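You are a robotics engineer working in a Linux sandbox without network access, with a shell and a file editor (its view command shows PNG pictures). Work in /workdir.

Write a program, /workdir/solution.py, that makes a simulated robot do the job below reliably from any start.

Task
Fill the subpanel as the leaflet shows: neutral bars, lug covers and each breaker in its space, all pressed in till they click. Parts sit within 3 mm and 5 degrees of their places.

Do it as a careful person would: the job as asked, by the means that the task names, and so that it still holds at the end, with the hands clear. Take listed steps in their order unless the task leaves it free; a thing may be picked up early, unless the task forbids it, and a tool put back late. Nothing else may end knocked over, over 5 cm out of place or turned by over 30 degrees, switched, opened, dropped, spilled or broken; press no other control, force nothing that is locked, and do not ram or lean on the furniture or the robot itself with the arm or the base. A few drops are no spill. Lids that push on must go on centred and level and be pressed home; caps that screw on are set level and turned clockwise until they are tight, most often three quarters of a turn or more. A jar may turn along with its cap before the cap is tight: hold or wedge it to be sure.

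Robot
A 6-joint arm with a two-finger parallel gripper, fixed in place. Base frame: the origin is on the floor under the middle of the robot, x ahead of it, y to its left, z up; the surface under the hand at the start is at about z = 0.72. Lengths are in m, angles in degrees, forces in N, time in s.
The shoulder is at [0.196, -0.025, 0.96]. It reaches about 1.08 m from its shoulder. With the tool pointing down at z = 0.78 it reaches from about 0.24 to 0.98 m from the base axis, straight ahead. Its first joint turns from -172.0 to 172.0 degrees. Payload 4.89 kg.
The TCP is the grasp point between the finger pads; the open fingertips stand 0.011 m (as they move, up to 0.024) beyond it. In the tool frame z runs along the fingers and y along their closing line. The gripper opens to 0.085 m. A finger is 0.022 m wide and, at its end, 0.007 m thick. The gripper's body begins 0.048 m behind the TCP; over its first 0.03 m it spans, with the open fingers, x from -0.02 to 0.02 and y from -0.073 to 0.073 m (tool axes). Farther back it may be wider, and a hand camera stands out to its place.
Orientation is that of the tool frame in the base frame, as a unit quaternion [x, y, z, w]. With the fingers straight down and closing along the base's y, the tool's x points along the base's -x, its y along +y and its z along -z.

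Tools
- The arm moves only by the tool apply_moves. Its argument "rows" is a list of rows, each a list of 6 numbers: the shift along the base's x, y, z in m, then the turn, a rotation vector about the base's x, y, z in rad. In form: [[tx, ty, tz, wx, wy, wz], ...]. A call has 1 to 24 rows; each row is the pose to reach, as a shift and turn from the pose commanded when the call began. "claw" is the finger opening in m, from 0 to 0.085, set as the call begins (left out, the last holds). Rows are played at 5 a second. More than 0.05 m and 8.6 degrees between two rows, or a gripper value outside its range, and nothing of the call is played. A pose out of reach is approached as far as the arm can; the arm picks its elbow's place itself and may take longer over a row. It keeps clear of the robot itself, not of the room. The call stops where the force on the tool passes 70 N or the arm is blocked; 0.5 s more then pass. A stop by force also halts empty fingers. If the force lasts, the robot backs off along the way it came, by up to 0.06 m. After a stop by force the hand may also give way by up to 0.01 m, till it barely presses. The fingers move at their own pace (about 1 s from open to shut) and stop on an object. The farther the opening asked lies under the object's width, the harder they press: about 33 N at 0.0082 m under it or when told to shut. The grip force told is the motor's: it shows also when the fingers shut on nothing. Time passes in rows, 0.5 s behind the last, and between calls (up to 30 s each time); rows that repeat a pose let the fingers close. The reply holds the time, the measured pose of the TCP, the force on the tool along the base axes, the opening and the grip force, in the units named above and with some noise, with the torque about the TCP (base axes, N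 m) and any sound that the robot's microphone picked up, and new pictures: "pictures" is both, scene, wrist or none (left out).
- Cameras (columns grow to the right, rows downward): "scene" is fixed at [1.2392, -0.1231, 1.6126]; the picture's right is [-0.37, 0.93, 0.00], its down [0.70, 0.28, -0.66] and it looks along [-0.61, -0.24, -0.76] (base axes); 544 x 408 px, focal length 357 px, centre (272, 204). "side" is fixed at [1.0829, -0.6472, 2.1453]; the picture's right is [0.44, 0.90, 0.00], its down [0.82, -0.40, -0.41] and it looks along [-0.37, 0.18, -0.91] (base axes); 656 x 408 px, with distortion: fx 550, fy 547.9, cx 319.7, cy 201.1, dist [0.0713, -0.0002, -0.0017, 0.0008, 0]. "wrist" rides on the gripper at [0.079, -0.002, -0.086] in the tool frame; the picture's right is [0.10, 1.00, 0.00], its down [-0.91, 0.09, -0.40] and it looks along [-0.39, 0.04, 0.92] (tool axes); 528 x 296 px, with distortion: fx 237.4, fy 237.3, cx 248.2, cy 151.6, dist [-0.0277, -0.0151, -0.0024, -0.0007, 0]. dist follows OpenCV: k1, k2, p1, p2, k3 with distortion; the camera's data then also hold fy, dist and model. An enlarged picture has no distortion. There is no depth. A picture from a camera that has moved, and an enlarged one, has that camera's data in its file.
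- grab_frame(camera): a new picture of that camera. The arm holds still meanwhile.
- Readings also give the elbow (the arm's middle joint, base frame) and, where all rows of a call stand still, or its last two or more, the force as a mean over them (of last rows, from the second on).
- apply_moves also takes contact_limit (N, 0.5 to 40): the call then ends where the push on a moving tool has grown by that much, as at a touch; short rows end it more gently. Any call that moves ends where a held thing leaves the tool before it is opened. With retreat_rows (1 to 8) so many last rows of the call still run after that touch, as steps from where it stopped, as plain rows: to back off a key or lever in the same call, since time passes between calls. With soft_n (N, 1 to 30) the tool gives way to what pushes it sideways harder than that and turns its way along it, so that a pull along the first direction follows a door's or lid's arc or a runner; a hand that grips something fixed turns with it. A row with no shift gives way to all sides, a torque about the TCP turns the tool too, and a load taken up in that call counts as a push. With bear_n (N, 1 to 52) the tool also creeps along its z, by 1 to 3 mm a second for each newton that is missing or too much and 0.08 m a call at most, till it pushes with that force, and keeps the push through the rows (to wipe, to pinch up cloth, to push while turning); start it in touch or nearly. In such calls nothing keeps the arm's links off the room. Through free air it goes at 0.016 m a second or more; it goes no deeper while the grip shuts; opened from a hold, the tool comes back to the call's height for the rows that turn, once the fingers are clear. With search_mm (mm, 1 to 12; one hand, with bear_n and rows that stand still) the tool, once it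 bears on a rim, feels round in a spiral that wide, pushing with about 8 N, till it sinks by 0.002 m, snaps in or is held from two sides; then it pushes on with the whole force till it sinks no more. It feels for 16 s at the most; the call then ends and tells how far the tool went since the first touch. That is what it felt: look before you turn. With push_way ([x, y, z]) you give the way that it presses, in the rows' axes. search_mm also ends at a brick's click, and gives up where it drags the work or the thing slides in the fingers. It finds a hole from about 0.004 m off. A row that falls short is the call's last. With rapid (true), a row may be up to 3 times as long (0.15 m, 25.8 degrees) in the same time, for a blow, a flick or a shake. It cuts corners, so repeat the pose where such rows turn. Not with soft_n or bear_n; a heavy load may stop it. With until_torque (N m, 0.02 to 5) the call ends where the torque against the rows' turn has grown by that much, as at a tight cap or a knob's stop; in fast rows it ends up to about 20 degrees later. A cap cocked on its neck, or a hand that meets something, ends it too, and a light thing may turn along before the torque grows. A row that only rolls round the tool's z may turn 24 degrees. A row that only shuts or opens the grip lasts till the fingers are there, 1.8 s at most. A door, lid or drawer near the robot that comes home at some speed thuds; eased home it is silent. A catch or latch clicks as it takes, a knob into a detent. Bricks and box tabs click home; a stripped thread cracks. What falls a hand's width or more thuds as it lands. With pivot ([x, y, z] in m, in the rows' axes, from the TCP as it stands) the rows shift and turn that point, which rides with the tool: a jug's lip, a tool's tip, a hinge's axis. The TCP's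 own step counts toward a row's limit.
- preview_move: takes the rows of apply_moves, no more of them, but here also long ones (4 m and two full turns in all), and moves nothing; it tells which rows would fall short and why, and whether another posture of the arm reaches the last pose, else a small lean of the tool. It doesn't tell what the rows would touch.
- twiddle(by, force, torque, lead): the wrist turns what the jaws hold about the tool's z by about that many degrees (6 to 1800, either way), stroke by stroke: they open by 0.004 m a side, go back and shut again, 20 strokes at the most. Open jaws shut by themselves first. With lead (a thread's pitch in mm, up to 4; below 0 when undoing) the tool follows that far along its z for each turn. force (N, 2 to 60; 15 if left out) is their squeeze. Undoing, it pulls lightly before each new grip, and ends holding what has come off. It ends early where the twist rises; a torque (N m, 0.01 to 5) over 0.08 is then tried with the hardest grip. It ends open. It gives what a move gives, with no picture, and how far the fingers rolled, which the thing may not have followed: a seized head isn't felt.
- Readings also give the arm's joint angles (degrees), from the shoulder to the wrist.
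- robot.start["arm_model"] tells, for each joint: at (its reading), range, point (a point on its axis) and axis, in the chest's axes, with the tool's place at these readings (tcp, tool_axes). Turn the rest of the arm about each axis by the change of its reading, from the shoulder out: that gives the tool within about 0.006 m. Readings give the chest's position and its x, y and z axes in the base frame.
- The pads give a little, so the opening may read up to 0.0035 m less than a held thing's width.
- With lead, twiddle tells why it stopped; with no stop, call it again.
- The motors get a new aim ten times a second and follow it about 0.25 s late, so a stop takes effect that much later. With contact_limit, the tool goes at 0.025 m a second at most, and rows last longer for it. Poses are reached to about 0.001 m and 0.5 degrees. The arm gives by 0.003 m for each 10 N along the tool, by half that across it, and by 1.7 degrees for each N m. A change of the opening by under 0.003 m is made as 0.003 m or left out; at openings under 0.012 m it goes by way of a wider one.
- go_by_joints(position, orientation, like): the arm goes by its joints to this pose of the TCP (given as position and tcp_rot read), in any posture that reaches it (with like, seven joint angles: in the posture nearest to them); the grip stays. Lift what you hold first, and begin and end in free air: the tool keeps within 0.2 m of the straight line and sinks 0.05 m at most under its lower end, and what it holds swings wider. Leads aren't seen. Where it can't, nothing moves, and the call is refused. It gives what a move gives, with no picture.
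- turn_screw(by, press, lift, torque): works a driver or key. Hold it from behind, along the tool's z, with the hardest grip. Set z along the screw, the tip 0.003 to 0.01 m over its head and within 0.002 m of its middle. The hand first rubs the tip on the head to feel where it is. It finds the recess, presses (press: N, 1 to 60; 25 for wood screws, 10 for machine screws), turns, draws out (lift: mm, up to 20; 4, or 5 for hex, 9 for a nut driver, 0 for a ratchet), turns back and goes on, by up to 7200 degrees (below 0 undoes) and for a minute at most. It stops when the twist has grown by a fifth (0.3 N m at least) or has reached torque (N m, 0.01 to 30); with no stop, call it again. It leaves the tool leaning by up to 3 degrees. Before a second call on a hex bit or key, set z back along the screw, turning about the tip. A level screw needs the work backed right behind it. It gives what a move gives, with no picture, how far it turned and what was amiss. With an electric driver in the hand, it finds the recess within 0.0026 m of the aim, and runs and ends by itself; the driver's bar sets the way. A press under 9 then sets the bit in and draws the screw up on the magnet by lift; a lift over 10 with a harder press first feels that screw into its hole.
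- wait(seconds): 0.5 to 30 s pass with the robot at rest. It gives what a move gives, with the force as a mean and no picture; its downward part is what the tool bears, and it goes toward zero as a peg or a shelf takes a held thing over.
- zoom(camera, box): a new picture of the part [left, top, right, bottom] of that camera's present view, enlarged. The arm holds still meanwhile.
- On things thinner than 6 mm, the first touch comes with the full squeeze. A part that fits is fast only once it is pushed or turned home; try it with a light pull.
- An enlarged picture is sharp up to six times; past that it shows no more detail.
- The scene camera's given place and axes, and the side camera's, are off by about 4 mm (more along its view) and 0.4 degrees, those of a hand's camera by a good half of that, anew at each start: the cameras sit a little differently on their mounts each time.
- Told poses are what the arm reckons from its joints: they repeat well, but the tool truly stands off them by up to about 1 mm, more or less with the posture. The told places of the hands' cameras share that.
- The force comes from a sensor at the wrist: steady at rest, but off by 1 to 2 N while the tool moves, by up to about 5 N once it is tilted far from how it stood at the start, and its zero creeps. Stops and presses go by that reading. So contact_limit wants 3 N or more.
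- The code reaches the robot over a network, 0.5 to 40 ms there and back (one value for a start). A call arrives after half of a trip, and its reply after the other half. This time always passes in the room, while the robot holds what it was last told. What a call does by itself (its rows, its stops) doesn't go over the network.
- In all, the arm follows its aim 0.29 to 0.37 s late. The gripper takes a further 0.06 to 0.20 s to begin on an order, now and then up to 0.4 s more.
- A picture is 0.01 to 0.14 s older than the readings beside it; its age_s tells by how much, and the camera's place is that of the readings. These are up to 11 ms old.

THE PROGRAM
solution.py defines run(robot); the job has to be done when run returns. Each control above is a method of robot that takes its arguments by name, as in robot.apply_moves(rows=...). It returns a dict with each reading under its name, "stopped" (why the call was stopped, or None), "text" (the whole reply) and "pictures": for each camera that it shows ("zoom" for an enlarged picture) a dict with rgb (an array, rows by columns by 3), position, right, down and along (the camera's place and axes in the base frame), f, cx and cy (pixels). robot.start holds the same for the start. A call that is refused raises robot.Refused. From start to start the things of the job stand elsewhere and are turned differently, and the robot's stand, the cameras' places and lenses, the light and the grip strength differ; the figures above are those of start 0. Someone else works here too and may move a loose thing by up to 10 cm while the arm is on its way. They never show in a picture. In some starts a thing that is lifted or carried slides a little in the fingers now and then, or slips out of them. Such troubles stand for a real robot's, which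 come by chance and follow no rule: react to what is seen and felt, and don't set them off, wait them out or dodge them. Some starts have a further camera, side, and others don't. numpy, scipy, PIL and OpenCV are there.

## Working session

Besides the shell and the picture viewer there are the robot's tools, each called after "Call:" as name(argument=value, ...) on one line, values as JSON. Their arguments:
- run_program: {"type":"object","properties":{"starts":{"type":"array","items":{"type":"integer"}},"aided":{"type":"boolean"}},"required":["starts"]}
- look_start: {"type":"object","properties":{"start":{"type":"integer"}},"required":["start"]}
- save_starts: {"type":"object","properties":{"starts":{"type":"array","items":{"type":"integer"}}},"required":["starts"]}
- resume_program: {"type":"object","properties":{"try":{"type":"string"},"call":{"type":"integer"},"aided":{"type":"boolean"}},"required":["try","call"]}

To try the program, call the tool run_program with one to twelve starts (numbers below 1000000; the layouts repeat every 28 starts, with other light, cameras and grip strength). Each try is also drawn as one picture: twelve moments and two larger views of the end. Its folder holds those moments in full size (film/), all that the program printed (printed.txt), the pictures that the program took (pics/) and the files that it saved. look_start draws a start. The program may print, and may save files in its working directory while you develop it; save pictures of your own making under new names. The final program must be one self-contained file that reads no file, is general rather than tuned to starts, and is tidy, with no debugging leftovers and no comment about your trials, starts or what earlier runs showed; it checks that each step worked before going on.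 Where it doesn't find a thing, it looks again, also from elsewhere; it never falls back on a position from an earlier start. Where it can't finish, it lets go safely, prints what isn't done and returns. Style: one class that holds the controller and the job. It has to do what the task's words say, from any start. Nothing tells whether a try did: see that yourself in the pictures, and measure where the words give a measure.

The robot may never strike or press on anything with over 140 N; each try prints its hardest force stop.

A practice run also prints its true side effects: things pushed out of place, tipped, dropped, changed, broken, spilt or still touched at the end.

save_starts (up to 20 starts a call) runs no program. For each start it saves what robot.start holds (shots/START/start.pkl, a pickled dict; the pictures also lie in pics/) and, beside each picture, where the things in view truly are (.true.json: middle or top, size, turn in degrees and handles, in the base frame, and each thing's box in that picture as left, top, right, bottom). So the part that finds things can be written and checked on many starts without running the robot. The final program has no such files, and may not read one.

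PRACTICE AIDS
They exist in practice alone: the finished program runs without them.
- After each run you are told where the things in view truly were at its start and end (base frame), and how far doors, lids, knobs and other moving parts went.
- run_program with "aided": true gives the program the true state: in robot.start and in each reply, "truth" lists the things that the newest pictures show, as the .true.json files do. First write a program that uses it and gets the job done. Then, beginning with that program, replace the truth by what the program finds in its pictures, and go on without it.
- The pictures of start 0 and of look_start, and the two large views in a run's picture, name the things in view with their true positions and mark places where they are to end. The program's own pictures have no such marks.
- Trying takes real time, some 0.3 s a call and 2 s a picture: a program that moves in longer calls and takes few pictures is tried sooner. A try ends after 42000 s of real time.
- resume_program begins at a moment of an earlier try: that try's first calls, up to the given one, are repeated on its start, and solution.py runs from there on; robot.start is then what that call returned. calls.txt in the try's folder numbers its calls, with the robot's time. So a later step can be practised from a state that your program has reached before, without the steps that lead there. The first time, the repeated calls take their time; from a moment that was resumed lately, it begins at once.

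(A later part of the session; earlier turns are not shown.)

```bash
cd /workdir && cat dev/7_job.py
```

```text
# ---------------------------------------------------------------- the job

ROOMY = 20 * MM  # a gap that leaves no doubt
ARM_DOUBT = 4 * MM  # by which the arm may be thicker than its model
MOST_TRIES = 45  # steps for one seat


class Job:
    """The controller and the job. A step that does not work raises RuntimeError and is tried anew."""

    def __init__(self, robot):
        self.robot, self.reading = robot, robot.start
        self.arm, self.aim, self.least_gap = make_arm(robot.start), self.tool, MM
        self.cameras = {name: make_view(picture) for name, picture in robot.start["pictures"].items()}
        self.mounts = {name: np.eye(4) for name in self.cameras}
        self.bracket = inverse(self.tool) @ self.cameras["wrist"].pose
        self.panel, self.scale, self.shapes, self.grips = None, 0.97, {}, {}
        self.leaflet, self.grey, self.palette = None, None, None
        self.seats, self.parts, self.held, self.caught = [], [], None, False
        self.astray = None  # a place in the panel's frame where things are not as they were seen
        self.misses = []  # the tool's poses at which it failed to get hold of a part
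        self.mirages = []  # the places at which a part was seen and the fingers shut on nothing

    # ---- state

    @property
    def tool(self):
        return frame(Rotation.from_quat(self.reading["tcp_rot"]).as_matrix(), self.reading["position"])

    @property
    def force(self):
        return np.array(self.reading.get("mean force") or self.reading["force"])

    def shape(self, kind):
        if (kind, self.scale) not in self.shapes:
            self.shapes[kind, self.scale] = make_shape(kind, self.scale)
        return self.shapes[kind, self.scale]

    def hand(self, opening=None, closing=None):
        opening = min(self.reading["width"], OPEN) if opening is None else opening
        return hand_boxes(self.bracket[:3, 3], opening, closing)

    def furniture(self):
        floor = -BOARD_THICKNESS * self.scale * MM
        ground = np.vstack([[[*TABLE, (floor - 0.05, floor)]], BOARD * self.scale * MM])
        sheet, doubt = (self.panel @ LEAFLET, 15 * MM) if self.leaflet is None else (self.leaflet, 0)
        return [(self.panel, ground), (sheet @ inverse(LEAFLET), LEAFLET_STAND),
                (sheet, SHEET.boxes[:1] + [-doubt, doubt])]

    def things(self):
        """The parts that lie loose and those that are in their seats."""
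        return [part for part in self.parts if part is not self.held] + [seat for seat in self.seats if seat.filled]

    def bodies(self, but=None):
        return (self.furniture() + [(self.panel, self.shape("panel").boxes)]
                + [(thing.pose, thing.shape.boxes) for thing in self.things() if thing is not but])

    def no_go(self, but=None):
        """What the arm keeps clear of on its ways: the bodies, and the layer in which a part may have been moved."""
        return make_solids(self.bodies(but) + [(self.panel, np.array([[*TABLE, (0, CRUISE - 0.02)]]))])

    # ---- moving

    def command(self, rows, **options):
        """Plays rows; raises if they ended early for any other reason than a touch that was asked for."""
        rows = np.asarray(rows, float)
        self.reading = self.robot.apply_moves(rows=rows.tolist(), **options)
        text, stopped = self.reading["text"], self.reading["stopped"] or ""
        self.listen(text)
        touched, short = "as much as was asked" in stopped, "out of reach" in text
        if touched:
            way = unit(rows[-1, :3])
            self.aim = shift(way * (way @ motion(self.aim, self.tool)[:3])) @ self.aim
        elif stopped or short or "bear_n" in options:
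            self.aim = self.tool
        else:
            self.aim = nudged(self.aim, rows[-1], self.aim[:3, 3])
        if "leant on something" in text:
            raise RuntimeError("the arm touched something")
        if short or (stopped and not touched):
            raise RuntimeError(stopped or "a pose was out of reach")
        return touched

    def listen(self, text):
        """Notes the sounds of the catches; a pop near a filled seat may mean that its part has come loose."""
        for sound in re.findall(r"snap|click|pop", " ".join(re.findall(r"heard.*", text))):
            self.caught = sound != "pop"
            for seat in self.seats:
                seat.clicked &= self.caught or length(motion(self.tool, seat.pose)[:2]) > 0.04

    def follow(self, poses, **options):
        """Goes through poses, which lie a row apart at the most; tells whether a touch ended the way."""
        for first in range(0, len(poses), 21):
            rows = motion(self.aim, poses[first:first + 21])
            if self.command(np.vstack([rows, rows[-1]]), **options):
                return True
            self.aim = nudged(self.aim, 0.3 * motion(self.aim, self.tool), self.aim[:3, 3])
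        return False

    def slide(self, goal, stride=0.015, **options):
        return self.follow(between(self.aim, goal, stride), **options)

    def obstructed(self, goal):
        """Goes straight to a pose and tells whether something is in the way; a single jolt does not count."""
        return all(self.slide(goal, contact_limit=6) for _ in range(2))

    def set_claw(self, opening):
        self.command(np.zeros((3, 6)), claw=float(np.clip(opening, 0, OPEN)))

    def arm_room(self, poses, solids):
        """For each tool pose, the arm's play and its gap to the solids; below zero where it cannot go."""
        _, play, balls, radii = posture(self.arm, poses)
        gaps, near = play.copy(), play > -0.05
        gaps[near] = ball_gaps(balls[near], radii, solids) - ARM_DOUBT
        return np.column_stack([play, gaps])

    def arm_costs(self, poses, solids):
        """For each tool pose, how awkward the arm's posture is."""
        room, angles = self.arm_room(poses, solids), posture(self.arm, poses)[0]
        strain = np.square((angles[:, 2:] - [80, 105, 88, 0]) / [65, 75, 55, 200]).sum(1)
        cramp = 15 * np.maximum(1 - room.min(1) / ROOMY, 0) ** 2 + 2 * np.maximum(8 - room[:, 1] / MM, 0)
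        return np.where((room > [MM, self.least_gap]).all(1), strain + cramp, np.inf)

    def load(self):
        """The hand and what it holds, as bodies in the tool frame."""
        return [(np.eye(4), self.hand())] + ([(self.held.grip, self.held.shape.boxes)] if self.held else [])

    def detours(self, start, goal, solids):
        """Lists of poses by way of which the hand may get from one pose to another, the lowest first."""
        ends = np.stack([start, goal])
        places, rolls = apply(inverse(self.panel), ends[:, :3, 3]), posture(self.arm, ends)[0][:, 5]
        yield []
        for pull, rise, bow in itertools.product((0, 0.07, 0.15), (0, 0.02, 0.04, 0.07, 0.1, 0.14, 0.2),
                                                 (None, 0.0, 0.06, -0.06)):
            height = ends[:, 2, 3].max() + rise
            keys = [shift((height - pose[2, 3]) * Z) @ pose for pose in ends]
            if bow is not None:
                ahead = apply(self.panel, [[x, bow, height - self.panel[2, 3]] for x in places[:, 0]])
                pans = posture(self.arm, frame(DOWN, ahead))[0][:, 0]
                keys[1:1] = frame(turn(Z, pans - np.clip(rolls, -150, 150)) @ DOWN, ahead)
            pulls = pull + np.arange(0, 0.13, 0.01)
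            choices = [shift(np.outer(pulls, unit((self.arm.origin - key[:3, 3]) * [1, 1, 0]))) @ key for key in keys]
            yield [poses[self.arm_room(poses, solids).clip(max=[0, ROOMY]).sum(1).argmax()] for poses in choices]

    def route(self, start, goal, load, solids):
        """A way from one pose to another that keeps clear of everything, the more so far from its ends, or None."""
        ends = np.stack([start, goal])
        (play, arm_gaps), tight = self.arm_room(ends, solids).T, None
        gaps = np.stack([arm_gaps.clip(min=[-1, 0]), load_gaps(ends, load, solids)])
        for keys in self.detours(start, goal, solids):
            path = np.concatenate([glide(self.arm, a, b) for a, b in zip([start] + keys, keys + [goal])])
            from_ends = length(path[:, None, :3, 3] - ends[:, :3, 3]) + MM * angle_between(path[:, None], ends)
            wanted = (gaps[:, None] + 0.15 * np.maximum(from_ends - 0.05, 0) - 3 * MM).min(2)
            room = self.arm_room(path, solids)
            if room[:, 0].min() > min(play[0], -9 * MM) - MM and (room[:, 1] > wanted[0].clip(max=0)).all():
                found = np.stack([room[:, 1], load_gaps(path, load, solids)])
                if (found >= wanted.clip(max=0.85 * ROOMY)).all():
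                    return path
                if tight is None and (found >= wanted.clip(max=0.4 * ROOMY)).all():
                    tight = path
        return tight

    def travel(self, goal, stops=()):
        """Goes to a pose, by way of those stops that the arm can take in."""
        load, solids = self.load(), self.no_go()
        stops = [stop for stop in stops
                 if min(self.arm_room(stop[None], solids).min(), load_gaps(stop[None], load, solids)[0]) > ROOMY / 2]
        for first in range(len(stops) + 1):
            keys = [self.tool, *stops[first:], goal]
            legs = [self.route(a, b, load, solids) for a, b in zip(keys, keys[1:])]
            if all(leg is not None for leg in legs):
                path = np.concatenate(legs)
                return self.follow(np.concatenate([path[:-2][:1], path[:-2][1::2], path[-2:]]))
        raise RuntimeError("there is no clear way")

    # ---- looking

    def zoom(self, camera, box):
        picture = self.robot.zoom(camera=camera, box=[int(round(edge)) for edge in box])["pictures"]["zoom"]
        view = make_view(picture, camera)
        view.pose = view.pose @ self.mounts[camera]
        view.blinds = [(self.tool, self.hand()[:-2] + [-MM, MM])]
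        if camera != "wrist":
            _, _, balls, radii = posture(self.arm, self.tool[None])
            view.blinds.append((np.eye(4), balls[0, :, :, None] + radii[:, None, None] * [-1, 1]))
        return view

    def pictures(self, camera, points, grain=None):
        """Enlarged pictures that cover the points: one, or as many as give pixels of about that size."""
        whole = self.cameras[camera]
        if camera == "wrist":
            whole.pose = self.tool @ self.bracket
        pixels = np.clip(project(whole, points), 0, whole.extent)
        low, high = pixels.min(0), pixels.max(0)
        counts = np.ones(2, int)
        if grain is not None:
            tile = whole.extent * grain * pixels_per_metre(whole, points.mean(0))
            counts = np.maximum(np.ceil((high - low) / tile - 0.2).astype(int), 1)
        size = whole.extent * np.clip(((high - low) / whole.extent / (0.95 * counts + 0.05)).max(), 1 / 6, 1)
        starts = [np.linspace(first, last, count) if count > 1 else [(first + last) / 2]
                  for first, last, count in zip(low, high - size, counts)]
        starts = np.clip(list(itertools.product(*starts)), 0, whole.extent - size)
        return [self.zoom(camera, np.r_[start, start + size]) for start in starts]

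    def face(self, target, way, distance, headings=()):
        """Brings the hand's camera to look at a point from about that way and distance.

        headings are directions, to one of which the camera's side of the hand should turn.
        """
        side = unit(np.cross(way, X + 0.1 * Y))
        aside = np.array([(0, 0)] + list(itertools.product((7, 14, 22, 32), range(0, 360, 45))))
        ways = spin(np.radians(aside[:, :1]) * (turn(way, aside[:, 1]) @ side)) @ way
        sight = unit(self.bracket[:3, 2] + 0.7 * Z)
        rolls = turn(sight, np.arange(0, 360, 15.0))
        turns = np.stack([swing(DOWN @ sight, -each) @ DOWN @ rolls for each in ways])
        ranges = np.array([1, 0.85, 0.7, 1.2, 1.5])[:, None, None]
        eyes = target + distance * ranges[..., None] * ways[:, None]
        poses = frame(turns, eyes - turns @ self.bracket[:3, 3])
        costs = (aside[:, :1] + 40 * abs(np.log(ranges)) + 20 * (1 + poses[..., 2, 2])).ravel()
        poses = poses.reshape(-1, 4, 4)
        angles, play, _, _ = posture(self.arm, poses)
        costs += 0.04 * abs(angles[:, 5] - posture(self.arm, self.tool[None])[0][0, 5])
        if len(headings):
            costs += 25 * (1 - (poses[:, :3, 0] @ np.transpose(headings)).max(1))
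        poses, solids = poses[play > 0][np.argsort(costs[play > 0])], self.no_go()
        for first in range(0, len(poses), 100):
            some = poses[first:first + 100]
            clear = (self.arm_room(some, solids).min(1) > ROOMY) & (load_gaps(some, self.load(), solids) > 0.028)
            for pose in some[clear][:3]:
                if self.route(self.tool, pose, self.load(), solids) is not None:
                    return self.travel(pose)
        raise RuntimeError("there is no place to look from")

    def look_over(self, middle, half, slope, distance, grain=None):
        """Pictures of a box in the panel's frame, seen from above with that slope."""
        way = self.panel[:3, :3] @ unit(np.r_[slope, 1.0])
        short = self.panel[:3, int(half[1] < half[0])]
        self.face(apply(self.panel, middle), way, distance, () if half[0] == half[1] else (short, -short))
        return self.pictures("wrist", apply(self.panel, middle + corners(np.outer(half, [-1, 1]))), grain)

    # ---- finding the panel

    def sight_panel(self):
        """Finds the panel roughly with the fixed cameras, or else with all and the hand raised; tells if it did."""
        shape, names = self.shape("panel"), [name for name in self.cameras if name != "wrist"]
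        for _ in range(3):
            found = []
            for name in names:
                view = self.zoom(name, np.r_[0, 0, self.cameras[name].extent])
                eye, ahead = view.pose[:3, 3], view.pose[:3, 2]
                _, pose = find_panel(view, shape, eye + ahead * (BOARD_HEIGHT - eye[2]) / ahead[2], 0.4)
                view, = self.pictures(name, apply(pose, 1.25 * corners(shape.bounds)))
                found.append(find_panel(view, shape, pose[:3, 3], 0.08))
            merit, self.panel = max(found, key=lambda match: match[0])
            if merit > 0.08:
                return True
            names = list(self.cameras)
            with contextlib.suppress(RuntimeError):
                self.slide(shift(0.08 * Z) @ self.tool)
        return False

    def measure_panel(self):
        """Fits the panel's pose and size, and the hand camera's error, to views from all sides."""
        views, sights = [], []
        for x, slope, distance, heading in ((0, (0, 0.1), 0.36, Y), (-0.1, (0.35, 0), 0.23, X),
                                            (0.1, (-0.2, 0), 0.3, X), (0, (0, -0.25), 0.28, -Y),
                                            (0.1, (-0.35, 0), 0.23, -X), (-0.1, (0.2, 0), 0.3, -X)):
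            shape, axes = self.shape("panel"), self.panel[:3, :3]
            self.face(apply(self.panel, x * X), axes @ unit(np.r_[slope, 1.0]), distance, [axes @ heading])
            if not views:
                view, = self.pictures("wrist", apply(self.panel, 1.15 * corners(shape.bounds)))
                (_, self.panel), self.scale = max(
                    ((find_panel(view, make_shape("panel", scale), self.panel[:3, 3], 0.08), scale)
                     for scale in (0.88, 0.92, 0.96, 1.0, 1.04)), key=lambda match: match[0][0])
            shape, pose = self.shape("panel"), self.panel
            stop = self.pictures("wrist", apply(pose, corners(shape.bounds)), 0.8 * MM)
            for blur in (8 * MM, 4 * MM, 2 * MM):
                pose = climb(edge_merit(shape, pose, stop, blur, most=400), pose, pose[:3, 3],
                             blur * np.array([1.2, 1.2, 2, 0, 0, 3]), 6)
            sights.append((stop[0].pose[:3, 3], refine(shape, pose, stop, (3, 2, 2, 1, 1))))
            views += stop
        rays = np.vstack([np.column_stack([np.eye(3), eye - pose[:3, 3]]) for eye, pose in sights])
        *place, growth = np.linalg.lstsq(rays, np.hstack([eye for eye, _ in sights]), rcond=None)[0]
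        along = unit(sum(pose[:3, 0] for _, pose in sights) * [1, 1, 0])
        pose, scale, mount = adjust(frame(swing(X, along), place), self.scale * growth, views,
                                    np.repeat((5, 4, 3, 2, 1), 4), self.mounts["wrist"])
        if edge_support(make_shape("panel", scale), pose, views)[0] < 0.4:
            raise RuntimeError("the panel does not fit its pictures")
        self.panel, self.scale = pose, scale
        self.panel, self.scale, self.mounts["wrist"] = adjust(pose, scale, views, (2, 2, 1.5, 1, 1, 1), mount,
                                                              self.feel_panel())
        shape = self.shape("panel")
        floor = shape.skin[(shape.paints == "steel") & (shape.skin[:, 2] < 5 * MM) & (shape.normals[:, 2] > 0)]
        self.grey = median_tint(views, apply(self.panel, floor), self.bodies())

    def feel_panel(self):
        """The height of the panel, from a light touch on the floor of its row of spaces."""
        depth = PAN_TOP * self.scale * MM + fingertip(0)
        touch = self.panel @ frame(turn(Z, -90) @ DOWN, [0, -12 * MM, depth])
        self.set_claw(0)
        self.travel(shift(0.09 * Z) @ touch)
        self.slide(shift(10 * MM * Z) @ touch, contact_limit=5)
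        if not self.slide(shift(-10 * MM * Z) @ touch, MM, contact_limit=3.5):
            raise RuntimeError("the panel is not where it was seen")
        height = self.tool[2, 3] - depth
        self.slide(shift(0.1 * Z) @ touch)
        self.set_claw(OPEN)
        return height
```

```bash
cd /workdir && cat dev/8_job.py
```

```text
    # ---- reading the leaflet and finding the parts

    def measure_leaflet(self):
        """Fits the pose of the leaflet, over whose upper edge the arm has to reach."""
        sheet, views = self.panel @ LEAFLET, []
        for x in (-0.08, 0.08):
            self.face(apply(sheet, [x, 0.16, 0]), unit(sheet[:3, 2] + 0.6 * Z + 2 * x * sheet[:3, 0]), 0.33,
                      (self.panel[:3, 1], -self.panel[:3, 1]))
            views += self.pictures("wrist", apply(sheet, corners(SHEET.bounds + [-0.02, 0.02])), MM)
        sheet = refine(SHEET, draw_in(SHEET, sheet, views, [], (8, 4, 2), LEVEL), views, (2, 1.5, 1.5), [], LEVEL)
        if edge_support(SHEET, sheet, views)[0] < 0.3:
            raise RuntimeError("the leaflet does not fit its pictures")
        self.leaflet = sheet

    def read_leaflet(self):
        """Reads which part goes where from the leaflet's drawing of the full panel."""
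        sheet, headings = self.leaflet, (self.panel[:3, 1], -self.panel[:3, 1])
        grid = plane_grid(sheet, np.arange(80, 220, 0.25) * MM, np.arange(12, 116, 0.25) * MM)
        for rise, distance in ((1.2, 0.24), (0.6, 0.28), (2.0, 0.2)):
            self.face(grid.mean((0, 1)), unit(sheet[:3, 2] + rise * Z), distance, headings)
            view, = self.pictures("wrist", grid.reshape(-1, 3))
            seats = seats_for(read_spaces(sample(view.log, project(view, grid))))
            if seats:
                self.seats = [Record(shape=self.shape(kind), pose=self.panel @ shift(np.array(place) * self.scale * MM),
                                     filled=False, clicked=False, tries=0) for kind, place in seats]
                self.grips = {kind: make_grips(self.shape(kind), self.bracket[:3, 3]) for kind in dict(seats)}
                return
        raise RuntimeError("the leaflet could not be read")

    def kinds(self):
        return [self.shape(kind) for kind in self.grips]

    def missing(self, parts=None):
        """The shapes of whose size there are more empty seats than known parts."""
        def count(things, shape):
            return sum(np.allclose(thing.shape.bounds, shape.bounds) for thing in things)

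        parts, empty = self.parts if parts is None else parts, [seat for seat in self.seats if not seat.filled]
        return [shape for shape in self.kinds() if count(parts, shape) < count(empty, shape)]

    def forget(self, part):
        self.parts = [other for other in self.parts if other is not part]

    def place_of(self, thing):
        """The middle of a thing in the panel's frame."""
        return apply(inverse(self.panel) @ thing.pose, thing.shape.centre)

    def look_from(self, slopes, middle, half, distance, grain=None):
        """Pictures of a box from several sides, with the edges of the panel and its parts marked as known."""
        views = [view for slope in slopes for view in self.look_over(np.array(middle), half, slope, distance, grain)]
        fixed = [Record(shape=self.shape("panel"), pose=self.panel)] + [seat for seat in self.seats if seat.filled]
        for view, thing in itertools.product(views, fixed):
            strike_edges(view.fresh, view, thing, self.furniture()[1:])
        return views

    def check_part(self, part, views):
        """Measures a part anew in pictures, or forgets it if they do not show it."""
        views = views_of(views, apply(part.pose, part.shape.centre))
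        if views:
            found = settle(alike(part.shape, self.kinds()), part.pose, views, self.palette, self.bodies(part))
            vars(part).update(vars(found))
            if not found.sure or sum(length(place - self.place_of(part)) < 8 * MM for place in self.mirages) > 1:
                self.forget(part)

    def inspect(self, part):
        """Looks at a part closely from three sides."""
        axes = (inverse(self.panel) @ part.pose)[:3, :3]
        along = unit(axes[:2, 2 if abs(axes[2, 2]) < 0.7 else 0])
        across = along[::-1] * [-1, 1] * np.sign(along[0])
        half = length(part.shape.bounds[:, 1] - part.shape.centre) + 5 * MM
        self.check_part(part, self.look_from((0.6 * along, 0.45 * across, -0.6 * along), self.place_of(part),
                                             (half, half, 0), 0.21))

    def take_stock(self, views, region, barred):
        """Brings what is known of the loose parts in a region up to date; doubtful ones have to be found anew."""
        doubtful = []
        for part in self.parts:
            if part is not self.held and lies_over(self.place_of(part), region):
                self.check_part(part, views)
                if not part.plain:
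                    self.forget(part)
                    doubtful.append(part)
        if shapes := self.missing([part for part in self.parts if part.plain]):
            bodies = self.bodies()
            rough = guesses(shapes, views, self.palette, self.panel, region, self.things(), bodies, barred)
            found = find_parts(rough + doubtful, shapes, views, self.palette, bodies)
            wanted = [shape.kind for shape in self.missing([part for part in self.parts + found if part.plain])]
            found = [part for part in found if part.plain or part.shape.kind in wanted]
            self.parts = self.parts + found
            for part in found:
                if not part.plain or part.pose[2, 2] < 0.999 or part.pose[2, 3] > self.panel[2, 3] + 5 * MM:
                    self.inspect(part)

    def survey(self):
        """Looks for the parts all over the table, round the panel."""
        self.parts, barred = [], [(self.panel, self.shape("panel").bounds[None])]
        for side in (1, -1):
            slopes = (0, 0), (-0.35 * side, 0.15), (0.15 * side, 0.4)
            views = [view for y in (-0.07, 0.19)
                     for view in self.look_from(slopes, (side * 0.4, y, 0.01), (0.2, 0.15, 0), 0.38, 0.7 * MM)]
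            xs = side * np.arange(0.25, 0.41, 0.02)
            grounds = dict(board=plane_grid(self.panel, xs, np.arange(-0.14, 0.15, 0.02)),
                           table=plane_grid(self.panel, 1.3 * xs, np.arange(0.2, 0.33, 0.02), -0.01))
            self.palette = make_palette(self.grey, **{name: median_tint(views, grid.reshape(-1, 3), self.bodies())
                                                      for name, grid in grounds.items()})
            self.take_stock(views, (sorted((side * 0.2, side * 0.59)), (-0.21, 0.33)), barred)
        if self.missing():
            views = [view for x in (-0.11, 0.11) for view in self.look_from(
                ((-0.3, -0.1), (0.3, -0.1)), (x, -0.165, 0.01), (0.15, 0.06, 0), 0.28, 0.7 * MM)]
            self.take_stock(views, ((-0.24, 0.24), (-0.21, -0.12)), barred)

    def search(self, place, half):
        """Looks anew at what lies round a place in the panel's frame."""
        views = self.look_from(((-0.35, 0), (0, 0.3), (0.35, 0), (0, -0.15)), (*place[:2], 0.01), (half, half, 0),
                               0.2 + half, 0.7 * MM)
        region = np.clip(place[:2, None] + np.array([-1, 1]) * (half - 0.02), TABLE[:, :1], TABLE[:, 1:])
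        self.take_stock(views, region, [])

    def search_everywhere(self):
        self.survey()
        for x, y in itertools.product((-0.12, 0.12, 0.34, -0.34, 0.5, -0.5), (-0.07, 0.1)):
            if self.missing():
                self.search(np.array([x, y]), 0.16)

    # ---- planning

    def way_out(self, tool, shape, pose, holding=True):
        """Poses from a grip on a part up along the pads, till hand and load are clear of all parts."""
        way, heights = unit(Z - tool[2, 1] * tool[:3, 1]), apply(pose, corners(shape.bounds))[:, 2]
        lowest = min(apply(tool, all_corners(self.hand(0.04)))[:, 2].min(), heights.min() if holding else np.inf)
        rise = max(self.panel[2, 3] + CRUISE, heights.max() + 12 * MM) - lowest
        return shift(np.outer(np.linspace(0, rise / way[2], 9), way)) @ tool

    def opening_at(self, take, pose, solids, margin):
        """The opening with which the hand gets at a part at that pose and away from it, or None."""
        shape = take.part.shape
        way, own = self.way_out(pose @ take.hold, shape, pose), make_solids([(pose, shape.boxes)])
        if (box_gaps(way[:1], self.hand(take.width), solids, margin).min() < margin
                or self.arm_room(way[::2], solids).min() < min(margin, MM)):
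            return None
        lifted = box_gaps(way @ inverse(take.hold), shape.boxes, solids, 0)
        if lifted[1:].min() < lifted[0] - 1.5 * MM:
            return None
        for opening in np.minimum(take.width + np.array([20, 12, 6]) * MM, OPEN):
            if (box_gaps(way, self.hand(opening, take.width), solids, margin).min() >= margin
                    and box_gaps(way[1:], self.hand(opening), own, MM).min() >= min(margin, MM)):
                return opening
        return None

    def reaching_costs(self, tools, solids):
        """What it costs to reach for a part so: more each time that it has failed."""
        misses = sum((angle_between(tools, miss) < 10) & (length(motion(miss, tools)[:, :3]) < 0.02)
                     for miss in self.misses)
        return self.arm_costs(tools, solids) + np.where(misses < 3, 2 * misses ** 2, np.inf)

    def takes(self, part, pose, costs, solids, margin, most=np.inf):
        """The ways to take a part that lies at a pose, the cheapest first and one of each family."""
        grips, done = self.grips[part.shape.kind], set()
        tools = pose @ grips.holds
        costs = costs + np.where(abs(tools[:, 2, 1]) < 0.72, lean_cost(-tools[:, 2, 2], 80), np.inf)
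        usable = np.flatnonzero(costs < most)
        if len(usable):
            costs[usable] += self.reaching_costs(tools[usable], solids)
        for index in np.argsort(costs)[:np.sum(costs < most)]:
            if grips.families[index] not in done:
                take = Record(part=part, hold=grips.holds[index], width=grips.widths[index],
                              resting=grips.resting[index])
                take.opening = self.opening_at(take, pose, solids, margin)
                if take.opening:
                    done.add(grips.families[index])
                    yield take

    def easiest(self, take, goals, solids, margin, most=np.inf, prices=0):
        """Those of the goals at which the part can be put down when held so, the easiest first."""
        costs = self.arm_costs(goals @ take.hold, solids)
        return (goals[index] for index in np.argsort(costs + prices)
                if costs[index] < most and self.opening_at(take, goals[index], solids, margin))

    def table_goals(self, part, up, shunned=None):
        """Poses for a part on the bare table with that way up, and their prices.

        A spot is cheap if it is roomy, near the part, and far from the table's edges and from the shunned place.
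        """
        cell, floor = 5 * MM, -BOARD_THICKNESS * self.scale * MM
        xs, ys = (np.arange(low + 0.025, high - 0.025, cell) for low, high in TABLE)
        free = height_map(self.bodies(part), self.panel, xs, ys) < floor + MM
        room = cv2.distanceTransform(np.pad(np.uint8(free), 1), cv2.DIST_L2, 5)[1:-1, 1:-1].ravel() * cell
        points, goals, prices = plane_grid(self.panel, xs, ys, floor).reshape(-1, 3), [], []
        costs = np.where(room > 0.04, 3 * length(points - part.pose[:3, 3]) - 40 * np.minimum(room, 0.08), np.inf)
        inland = np.minimum.outer(*(abs(axis[:, None] - ends).min(1) for axis, ends in zip((ys, xs), TABLE[::-1])))
        costs += 30 * np.maximum(0.15 - inland.ravel(), 0)
        if shunned is not None:
            costs += 50 * np.maximum(0.3 - length(points - apply(self.panel, shunned)), 0)
        while len(goals) < 10 and np.isfinite(costs).any():
            goals.append(resting_poses(part.shape, up, points[costs.argmin()]))
            prices.append(np.full(len(goals[-1]), costs.min()))
            costs[length(points - points[costs.argmin()]) < 0.06] = np.inf
        return np.concatenate(goals), np.concatenate(prices)

    def seating_costs(self, seat, solids):
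        """For each grip, what it costs to put a part into a seat with it."""
        grips = self.grips[seat.shape.kind]
        costs, usable = grips.seating.copy(), np.isfinite(grips.seating)
        costs[usable] += np.min([self.arm_costs(goal @ grips.holds[usable], solids) for goal in seat_poses(seat)], 0)
        return costs

    def can_carry(self, take, goal):
        shape = take.part.shape
        start, end = (self.way_out(pose @ take.hold, shape, pose)[-1] for pose in (take.part.pose, goal))
        load = [(np.eye(4), self.hand(take.width)), (inverse(take.hold), shape.boxes)]
        return self.route(start, end, load, self.no_go(take.part)) is not None

    def to_seat(self, part, seat, margin):
        """A move that takes a part straight into its seat, or None."""
        solids = make_solids(self.bodies(part))
        for take in self.takes(part, part.pose, self.seating_costs(seat, solids), solids, margin):
            for room in (5 * MM, 0.8 * MM):
                for goal in self.easiest(take, seat_poses(seat), solids, room):
                    if self.can_carry(take, goal):
                        return lambda: self.pick(take) and self.insert(goal, seat)
        return None

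    def seat_for(self, part):
        return min((seat for seat in self.seats if seat.shape is part.shape), key=lambda seat: seat.filled)

    def leads_on(self, part, pose):
        """Whether a part could go on toward its seat from another pose."""
        before, part.pose = part.pose, pose
        try:
            return self.onward(part, self.seat_for(part), 2.5 * MM, None) is not None
        finally:
            part.pose = before

    def to_table(self, part, turns, margin, shunned):
        """A move that sets a part down where it needs that many more turns and can be taken for them, or None."""
        grips, needed = self.grips[part.shape.kind], turns_needed(part.shape.kind)
        solids, gain = make_solids(self.bodies(part)), shunned is not None or turns < turns_left(part)
        sequels = (self.seating_costs(self.seat_for(part), solids),
                   grips.resting[:, needed < turns].min(1, initial=np.inf))
        ups = np.flatnonzero(needed == turns)
        for take in self.takes(part, part.pose, grips.resting[:, ups].min(1), solids, margin):
            up = ups[take.resting[ups].argmin()]
            goals, prices = self.table_goals(part, up, shunned)
            goals = list(itertools.islice(self.easiest(take, goals, solids, 1.5 * MM, 3, prices), 40))
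            for sequel in sequels:
                most = 6 + np.min(sequel + lean_cost(-grips.holds[:, :3, 2] @ UPS[up], 80),
                                  where=grips.floors[:, up] > 2.5 * MM, initial=np.inf)
                good = (goal for goal in goals if next(self.takes(part, goal, sequel, solids, 2.5 * MM, most), None))
                for goal in itertools.islice(good, 4):
                    if self.can_carry(take, goal) and (gain or self.leads_on(part, goal)):
                        return lambda: self.pick(take) and self.set_down(goal)
        return None

    def touches(self, part, opening, solids):
        """Costs, tool poses and openings with a fingertip well within a part's top, the cheapest first."""
        shape, up = part.shape, UPS[way_up(part.pose)]
        tops, (holds, costs) = shape.skin[shape.normals @ up > 0.9], fingertip_holds(opening)
        tops = tops[tops @ up > np.max(tops @ up) - 2 * MM]
        for aside in UPS[UPS @ up == 0]:
            tops = tops[inside(tops + 3.5 * MM * aside - 2.5 * MM * up, shape.boxes) | (shape.kind not in POLES)]
        tops = apply(part.pose, tops)
        tools = (shift(tops)[:, None] @ holds).reshape(-1, 4, 4)
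        costs = np.add.outer(150 * length(tops - tops.mean(0)), costs).ravel() + self.reaching_costs(tools, solids)
        order, hand = np.argsort(costs)[:np.isfinite(costs).sum()], self.hand(opening)
        for some in np.array_split(order, 1 + len(order) // 200):
            clear = box_gaps(shift(2 * MM * Z) @ tools[some], hand, make_solids([(part.pose, shape.boxes)]), MM) > 0
            for index in some[clear & (box_gaps(tools[some], hand, solids, 3 * MM) >= 3 * MM)]:
                yield costs[index], tools[index], opening

    def to_open_ground(self, part):
        """A move that drags a low part by a fingertip to where it can be gripped, or None."""
        shape, up, solids = part.shape, UPS[way_up(part.pose)], make_solids(self.bodies(part))
        resting = self.grips[shape.kind].resting.min(1)

        def can_grip(pose):
            return any(self.takes(part, pose, resting, solids, 2.5 * MM, resting.min() + 16))

        if np.ptp(corners(shape.bounds) @ up) > 0.055 or can_grip(part.pose):
            return None
        touches = [each for opening in (OPEN, 0) for each in itertools.islice(self.touches(part, opening, solids), 40)]
        touches.sort(key=lambda each: each[0])
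        for distance, heading in itertools.product((0.04, 0.07, 0.11, 0.16), range(0, 360, 15)):
            way = distance * turn(Z, heading) @ X
            steps = shift(np.outer(np.linspace(0, 1, 9), way))
            gaps, end = box_gaps(shift(2 * MM * Z) @ steps @ part.pose, shape.boxes, solids, 0), steps[-1] @ part.pose
            on_table = lies_over(apply(inverse(self.panel) @ end, shape.centre), TABLE + [0.055, -0.055])
            if gaps.min() > gaps[0] - MM and on_table and can_grip(end):
                for _, touch, opening in touches:
                    sinking = shift(np.outer(np.linspace(0, -0.012, 9), Z)) @ steps @ touch
                    path = np.concatenate([steps @ touch, self.way_out(touch, shape, part.pose, holding=False)])
                    if (np.isfinite(self.arm_costs(np.concatenate([path, sinking]), solids)).all()
                            and box_gaps(path, self.hand(opening), solids, 3 * MM).min() >= 3 * MM):
                        return lambda: self.drag(part, touch, opening, way)
        return None

    def onward(self, part, seat, margin, shunned):
        """A move that takes a part into the seat or nearer to upright, or None."""
        move = self.to_seat(part, seat, margin) if part.shape is seat.shape else None
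        for turns in range(turns_left(part)):
            move = move or self.to_table(part, turns, margin, shunned)
        return move

    def best_move(self, parts, seat, shunned=None):
        """The best move with one of the parts: onward, or else to a better place; or None."""
        choices = list(itertools.product((2.5 * MM, MM), parts))
        moves = itertools.chain(
            (self.onward(part, seat, margin, shunned) for margin, part in choices),
            (self.to_table(part, turns_left(part), margin, shunned) for margin, part in choices),
            map(self.to_open_ground, parts),
            (self.to_table(part, turns, margin, shunned) for margin, part in choices
             for turns in range(turns_left(part) + 1, 3)))
        return next(filter(None, moves), None)

    def obstacle(self, part, seat):
        """The neighbour that keeps a part from being moved, or None."""
        parts = self.parts
        try:
            for other in sorted(parts, key=lambda other: length(self.place_of(other) - self.place_of(part)))[1:7]:
                self.forget(other)
                if self.best_move([part], seat):
                    return other
            return None
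        finally:
            self.parts = parts

    def next_move(self, seat):
        """The move to make for a seat: with a part that has fallen into the panel, one that fits, or its obstacle."""
        def effort(part):
            return turns_left(part) + length(self.place_of(part) - self.place_of(seat))

        strays = [part for part in self.parts if lies_over(self.place_of(part), self.shape("panel").bounds)]
        fitting = sorted((part for part in self.parts if part.shape is seat.shape), key=effort)
        for self.least_gap in (8 * MM, MM):
            move = self.best_move(strays, seat, np.zeros(3)) or self.best_move(fitting, seat)
            for part in fitting:
                if not move and (other := self.obstacle(part, seat)):
                    move = self.best_move([other], seat, self.place_of(part))
            if move:
                return move
        return None
```

```bash
cd /workdir && cat dev/9_job.py
```

```text
    # ---- handling the parts

    def holding_at(self, pose):
        """The tool's pose at which the held part has that pose."""
        return pose @ inverse(self.held.grip)

    def look_again(self, part):
        place = self.place_of(part)
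        self.inspect(part)
        if all(other is not part for other in self.parts):
            self.astray = place

    def approach(self, part, tool, opening):
        """Brings the hand over a part and tells whether that still lies where it was seen."""
        self.misses.append(tool)
        self.set_claw(opening)
        self.travel(self.way_out(tool, part.shape, part.pose, holding=False)[-1])
        before = part.pose
        views = self.pictures("wrist", apply(before, corners(part.shape.bounds + [-0.015, 0.015])))
        found = refit(part.shape, before, views, self.palette, self.bodies(part), FLAT * [4 * MM, 4 * MM, 0.1])
        same = found.support > 0.45 and (found.paint > 0.25 or turns_left(part) > 0)
        if same and apart(part.shape, found.pose, before) < 4 * MM:
            part.pose = found.pose
        elif not part.looked_twice:
            self.misses.pop()
            self.look_again(part)
            part.looked_twice = apart(part.shape, before, part.pose) < 2 * MM
            return False
        part.looked_twice, self.astray = False, self.place_of(part)
        return True

    def drag(self, part, touch, opening, way):
        """Sets a fingertip on a part and draws it along."""
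        hold = inverse(part.pose) @ touch
        if self.approach(part, touch, opening):
            if not self.slide(shift(-15 * MM * Z) @ part.pose @ hold, 4 * MM, contact_limit=5):
                raise RuntimeError("the fingertip did not meet the part")
            self.slide(shift(way) @ self.aim, max(length(way) / 20, 3 * MM), bear_n=9, push_way=[0, 0, -1])
            self.lift_clear()
            self.forget(part)
            self.astray += way @ self.panel[:3, :3]

    def pick(self, take):
        """Takes a part as planned; tells whether it was still in its place."""
        part = take.part
        if not self.approach(part, part.pose @ take.hold, take.opening):
            return False
        tool = part.pose @ take.hold
        if self.slide(tool, contact_limit=7) and length(motion(self.tool, tool)[:3]) > 3 * MM:
            raise RuntimeError("the fingers met something on their way to the part")
        self.set_claw(0)
        if self.reading["width"] < 5 * MM:
            self.mirages.append(self.place_of(part))
        if abs(self.reading["width"] - take.width) > 3 * MM:
            self.set_claw(take.opening)
            raise RuntimeError("the fingers did not close on the part")
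        self.held, self.astray, part.grip, part.width = part, None, inverse(take.hold), take.width
        self.slide(self.way_out(tool, part.shape, part.pose)[-1], 0.01)
        self.measure_grip()
        self.misses.pop()
        return True

    def measure_grip(self):
        """Measures how the held part sits between the pads."""
        part, tool = self.held, self.tool
        pose = tool @ part.grip
        freedom = np.kron(np.eye(2), tool[:3, :3])[:, [0, 2, 4, 1, 5]] * [0.7 * MM, 2 * MM, 0.025, 0.7 * MM, 0.01]
        views = self.pictures("wrist", apply(pose, corners(part.shape.bounds + [-0.01, 0.01])))
        found = refit(part.shape, pose, views, self.palette, self.bodies(), freedom)
        if found.support < 0.4 or abs(self.reading["width"] - part.width) > 3 * MM:
            raise RuntimeError("the part does not sit in the fingers as it should")
        part.grip = inverse(tool) @ found.pose

    def carry(self, goal, stops=()):
        """Brings the held part over a goal."""
        self.travel(self.way_out(self.holding_at(goal), self.held.shape, goal)[-1], stops)
        self.measure_grip()

    def lane_to(self, goal):
        """Tool poses that lead the held part toward a seat along the open middle of the panel.

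        A bar stays askew till it is over its holder: no finger could get it out of the gap beside that.
        """
        (here, _, _), (x, y, _) = apply(inverse(self.panel), [self.tool[:3, 3], goal[:3, 3]])
        fixed = [(self.panel, self.shape("panel"))] + [(seat.pose, seat.shape) for seat in self.seats if seat.filled]
        rise = max(pose[2, 3] + shape.bounds[2, 1] for pose, shape in fixed) + ROOMY - goal[2, 3]
        ways = np.array([(np.clip(here, -0.28, 0.28) - x, -y, rise), (0, -y, rise), (0, 0, rise)])
        poses = shift(ways @ self.panel[:3, :3].T) @ goal
        if self.held.shape.kind != "bar":
            return self.holding_at(poses[:2])
        lanes = {skew: self.holding_at(poses @ frame(turn(Z, skew))) for skew in range(-60, 61, 20)}
        return lanes[min(lanes, key=lambda skew: self.arm_costs(lanes[skew][1:], self.no_go()).sum() - abs(skew) / 10)]

    def opening_for(self, goal):
        """The opening with which the held part can be let go just over a goal."""
        take = Record(part=self.held, hold=inverse(self.held.grip), width=self.held.width)
        solids = make_solids(self.bodies())
        for margin in (3 * MM, MM, -0.5 * MM):
            if opening := self.opening_at(take, shift(2.5 * MM * Z) @ goal, solids, margin):
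                return opening
        raise RuntimeError("held so, the part cannot be put there")

    def let_go(self, opening):
        part = self.held
        part.pose, self.held = self.tool @ part.grip, None
        self.set_claw(opening)
        self.slide(self.way_out(self.tool, part.shape, part.pose, holding=False)[-1], 0.01)

    def set_down(self, goal):
        """Puts the held part on the table."""
        part = self.held
        self.carry(goal)
        opening, tool = self.opening_for(goal), self.holding_at(goal)
        if self.obstructed(shift(8 * MM * Z) @ tool):
            self.astray = apply(inverse(self.panel), goal[:3, 3])
            raise RuntimeError("something lies where the part was to be set down")
        self.slide(shift(-6 * MM * Z) @ tool, MM, contact_limit=4)
        self.let_go(opening)
        part.pose = goal

    def put_away(self):
        """Lowers a part, however it is held, onto a free spot of the table."""
        part, solids, hand = self.held, make_solids(self.bodies()), self.hand(OPEN, 0)
        part.pose = self.tool @ part.grip
        goals, prices = self.table_goals(part, (UPS @ part.grip[2, :3]).argmin(), self.astray)
        tools = np.concatenate([self.holding_at(goals), goals @ frame(goals[0, :3, :3].T @ DOWN)])
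        floor = self.panel[2, 3] - BOARD_THICKNESS * self.scale * MM
        tools[:, 2, 3] += floor + 3 * MM - apply(tools, all_corners(hand))[..., 2].min(1)
        costs = np.r_[prices, prices + 20] + self.arm_costs(tools, solids)
        costs[box_gaps(tools, hand, solids) < 2 * MM] = np.inf
        for tool in tools[np.argsort(costs)[:min(np.isfinite(costs).sum(), 60):3]]:
            above = shift(0.15 * Z) @ tool
            if self.route(self.tool, above, self.load(), self.no_go()) is not None:
                self.travel(above)
                self.obstructed(tool)
                self.slide(self.tool)
                self.let_go(self.reading["width"] + 25 * MM)
                return self.look_again(part)
        raise RuntimeError("there is no room to put the part down")

    def sight_seat(self, goal):
        """A goal in the panel, corrected by a picture of the panel around it."""
        views = self.pictures("wrist", apply(goal, corners([(-0.09, 0.09), (-0.09, 0.09), (0, 0)])), 0.45 * MM)
        others = [(thing.pose, thing.shape.boxes + [-MM, MM]) for thing in self.things()]
        others.append((self.tool @ self.held.grip, self.held.shape.bounds[None] + [-2 * MM, 2 * MM]))
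        panel = refine(self.shape("panel"), self.panel, views, (2, 1.5, 1, 1, 0.7, 0.7), others, LEVEL)
        seen = panel @ inverse(self.panel) @ goal
        seen[2, 3] = goal[2, 3]
        return seen if apart(self.held.shape, seen, goal) < 2 * MM else goal

    @contextlib.contextmanager
    def jolt_allowed(self):
        """A stop is no failure if it comes from the jolt with which a part clicks home."""
        try:
            yield
        except RuntimeError:
            if not self.caught:
                raise

    def press(self, home, most, unloaded):
        """Pushes down ever harder toward the tool's pose home, then eases off.

        Tells whether a click was heard, or the push reached its most with the tool at home.
        """
        start, firm = self.tool, False
        while not (self.caught or firm) and length(motion(self.aim, self.tool)[:3]) < 0.045:
            left = motion(self.tool, home)
            if left[2] > 3 * MM or length(left[:2]) > 3.5 * MM:
                break
            step = np.r_[0.15 * MM * (self.force - unloaded)[:2], -2 * MM, 0.7 * motion(self.tool, start)[3:]]
            with self.jolt_allowed():
                self.command([step] * 3)
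            firm = (self.force - unloaded)[2] > most
        with self.jolt_allowed():
            self.slide(self.tool)
        return self.caught or (firm and self.tool[2, 3] < home[2, 3] + 2 * MM)

    def insert(self, goal, seat):
        """Lowers the held part into its seat, feeling round if it meets the rim, and presses it in.

        A bar or a cover would slide in the fingers under the full push: it may have to be pressed again.
        """
        part, breaker = self.held, seat.shape.kind in POLES
        entry = ENTRIES["breaker" if breaker else seat.shape.kind] * seat.shape.size
        gate, aside = shift((entry + 4 * MM) * Z), shift(3 * MM * breaker * self.panel[:3, 0])
        self.carry(aside @ goal, self.lane_to(aside @ goal))
        self.opening_for(goal)
        self.slide(self.way_out(self.holding_at(aside @ goal), part.shape, goal)[-1])
        self.astray = self.place_of(seat)
        if self.obstructed(self.holding_at(gate @ aside @ goal)):
            raise RuntimeError("something lies over the seat")
        goal, self.caught = self.sight_seat(goal), False
        for offset in np.array([(0, 0), (0, 0), (0.8, 0), (0, 1), (0, -1), (-0.8, 0)]) * MM:
            self.measure_grip()
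            opening, home = self.opening_for(goal), self.holding_at(goal @ shift([*offset, 0]))
            self.slide(gate @ home)
            unloaded = self.force
            self.slide(shift(-2 * MM * Z) @ home, 1.5 * MM, contact_limit=5)
            if self.tool[2, 3] - home[2, 3] < entry - 1.4 * MM:
                if self.press(home, 58 if breaker else 27, unloaded) or not breaker:
                    break
            self.slide(shift((entry + 4 * MM + home[2, 3] - self.tool[2, 3]) * Z) @ self.tool)
        else:
            raise RuntimeError("the part does not go into its seat")
        seat.filled, seat.clicked, self.astray = True, self.caught or breaker, None
        self.forget(part)
        self.let_go(opening)

    def press_home(self, seat):
        """Presses a part that sits in its seat: a breaker held by its head, the others with the shut fingertips."""
        shape, solids = seat.shape, make_solids(self.bodies(seat))
        if shape.kind in POLES:
            width, costs = np.ptp(shape.boxes[1, 1]), 0
            holds = frame(turn(Z, [0, 180]) @ DOWN, (shape.boxes[1, 2, 0] + MM + fingertip(width)) * Z)
            opening, beyond = width + 8 * MM, 0
        else:
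            holds, costs = fingertip_holds(0)
            holds, opening, beyond = shift(shape.bounds[2, 1] * Z) @ holds, 0, 3 * MM
        tools = seat.pose @ holds
        blocked = box_gaps(tools, self.hand(opening), solids) < 0.5 * MM
        home = tools[np.argmin(3 * costs + self.arm_costs(tools, solids) + 100 * blocked)]
        above = self.way_out(home, shape, seat.pose, holding=False)[-1]
        self.set_claw(opening)
        self.travel(above)
        unloaded, self.caught = self.force, False
        self.slide(shift(-beyond * Z) @ home, 3 * MM, contact_limit=5)
        if opening:
            self.set_claw(0)
        seat.filled = seat.clicked = self.press(home, 56, unloaded)
        if not seat.filled:
            self.astray = self.place_of(seat)
        if opening:
            self.set_claw(opening)
        self.slide(above)

    def check_seats(self):
        """Looks whether each part sits in its place; one that does not seem to has to be pressed again."""
        views = [view for x in (-0.09, 0.09) for slope in ((-0.3, -0.15), (0.3, 0.1))
                 for view in self.look_over(np.array([x, 0, 0.06]), (0.11, 0.12, 0), slope, 0.27, 0.6 * MM)]
        for seat in self.seats:
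            if seat.filled:
                near = views_of(views, apply(seat.pose, seat.shape.centre))
                pose = refine(seat.shape, seat.pose, near, (3, 2, 1.5, 1, 1), self.bodies(seat), LEVEL)
                found = sighting(seat.shape, pose, near, self.palette, self.bodies(seat))
                seat.clicked &= found.sure and apart(seat.shape, pose, seat.pose) < 3 * MM

    # ---- the whole job

    def lift_clear(self):
        """Lifts the hand over all parts: straight up, or else slanting toward the panel."""
        for slant in (0, 0, 0.03, 0.08):
            tool = self.tool
            lowest = min(apply(tool @ pose, all_corners(boxes))[:, 2].min() for pose, boxes in self.load())
            height = lowest - self.panel[2, 3]
            rise = max(CRUISE + 0.025 - height, 0.015 * (height < 0.2)) * Z
            with contextlib.suppress(RuntimeError):
                self.slide(shift(rise + slant * unit(motion(tool, self.panel)[:3] * [1, 1, 0])) @ tool, 0.01)
                return

    def attempt(self, step, *arguments):
        """Takes a step and tells whether it worked. If not, lifts the hand and notes if it has lost its part."""
        try:
            step(*arguments)
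            return True
        except (RuntimeError, self.robot.Refused) as error:
            print(f"Trying again: {error}")
        place = apply(inverse(self.panel), self.tool[:3, 3])
        self.lift_clear()
        if self.held and self.reading["width"] < 5 * MM:
            self.forget(self.held)
            self.held, self.astray = None, place
        return False

    def advance(self, seat):
        """Takes the next step toward filling a seat."""
        if self.held:
            self.put_away()
        elif self.astray is not None:
            place, self.astray = self.astray, None
            self.search(place, 0.16)
            if self.missing():
                self.search_everywhere()
        elif seat.filled:
            self.press_home(seat)
        elif move := self.next_move(seat):
            move()
        else:
            seat.tries += MOST_TRIES // 2
            self.search_everywhere()

    def fill_seats(self):
        """Works on the seats in the leaflet's order."""
        for seat in self.seats:
            seat.tries = 0
        while seat := next((seat for seat in self.seats if not seat.clicked and seat.tries < MOST_TRIES), None):
            seat.tries += 1
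            self.attempt(self.advance, seat)

    def withdraw(self):
        """Lets go of what is still held and takes the hand away from the work."""
        if self.held:
            self.put_away()
        self.face(self.panel[:3, 3], Z, 0.38)

    def work(self):
        """Does the job; gives a list of what is not done."""
        if not self.sight_panel():
            return ["everything: the panel was not found"]
        for step in (self.measure_panel, self.measure_leaflet, self.read_leaflet, self.search_everywhere):
            if not any(self.attempt(step) for _ in range(3)):
                return [f"everything: {step.__name__.replace('_', ' ')} failed"]
        for _ in range(3):
            self.fill_seats()
            if self.attempt(self.check_seats) and all(seat.clicked for seat in self.seats):
                break
        undone = [f"part {number} of the leaflet ({seat.shape.kind}) is not pressed into its place"
                  for number, seat in enumerate(self.seats, 1) if not seat.clicked]
        if not any(self.attempt(self.withdraw) for _ in range(3)):
            undone.append("the hand is not clear")
        return undone


def run(robot):
    for item in Job(robot).work():
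        print(f"Not done: {item}")
```

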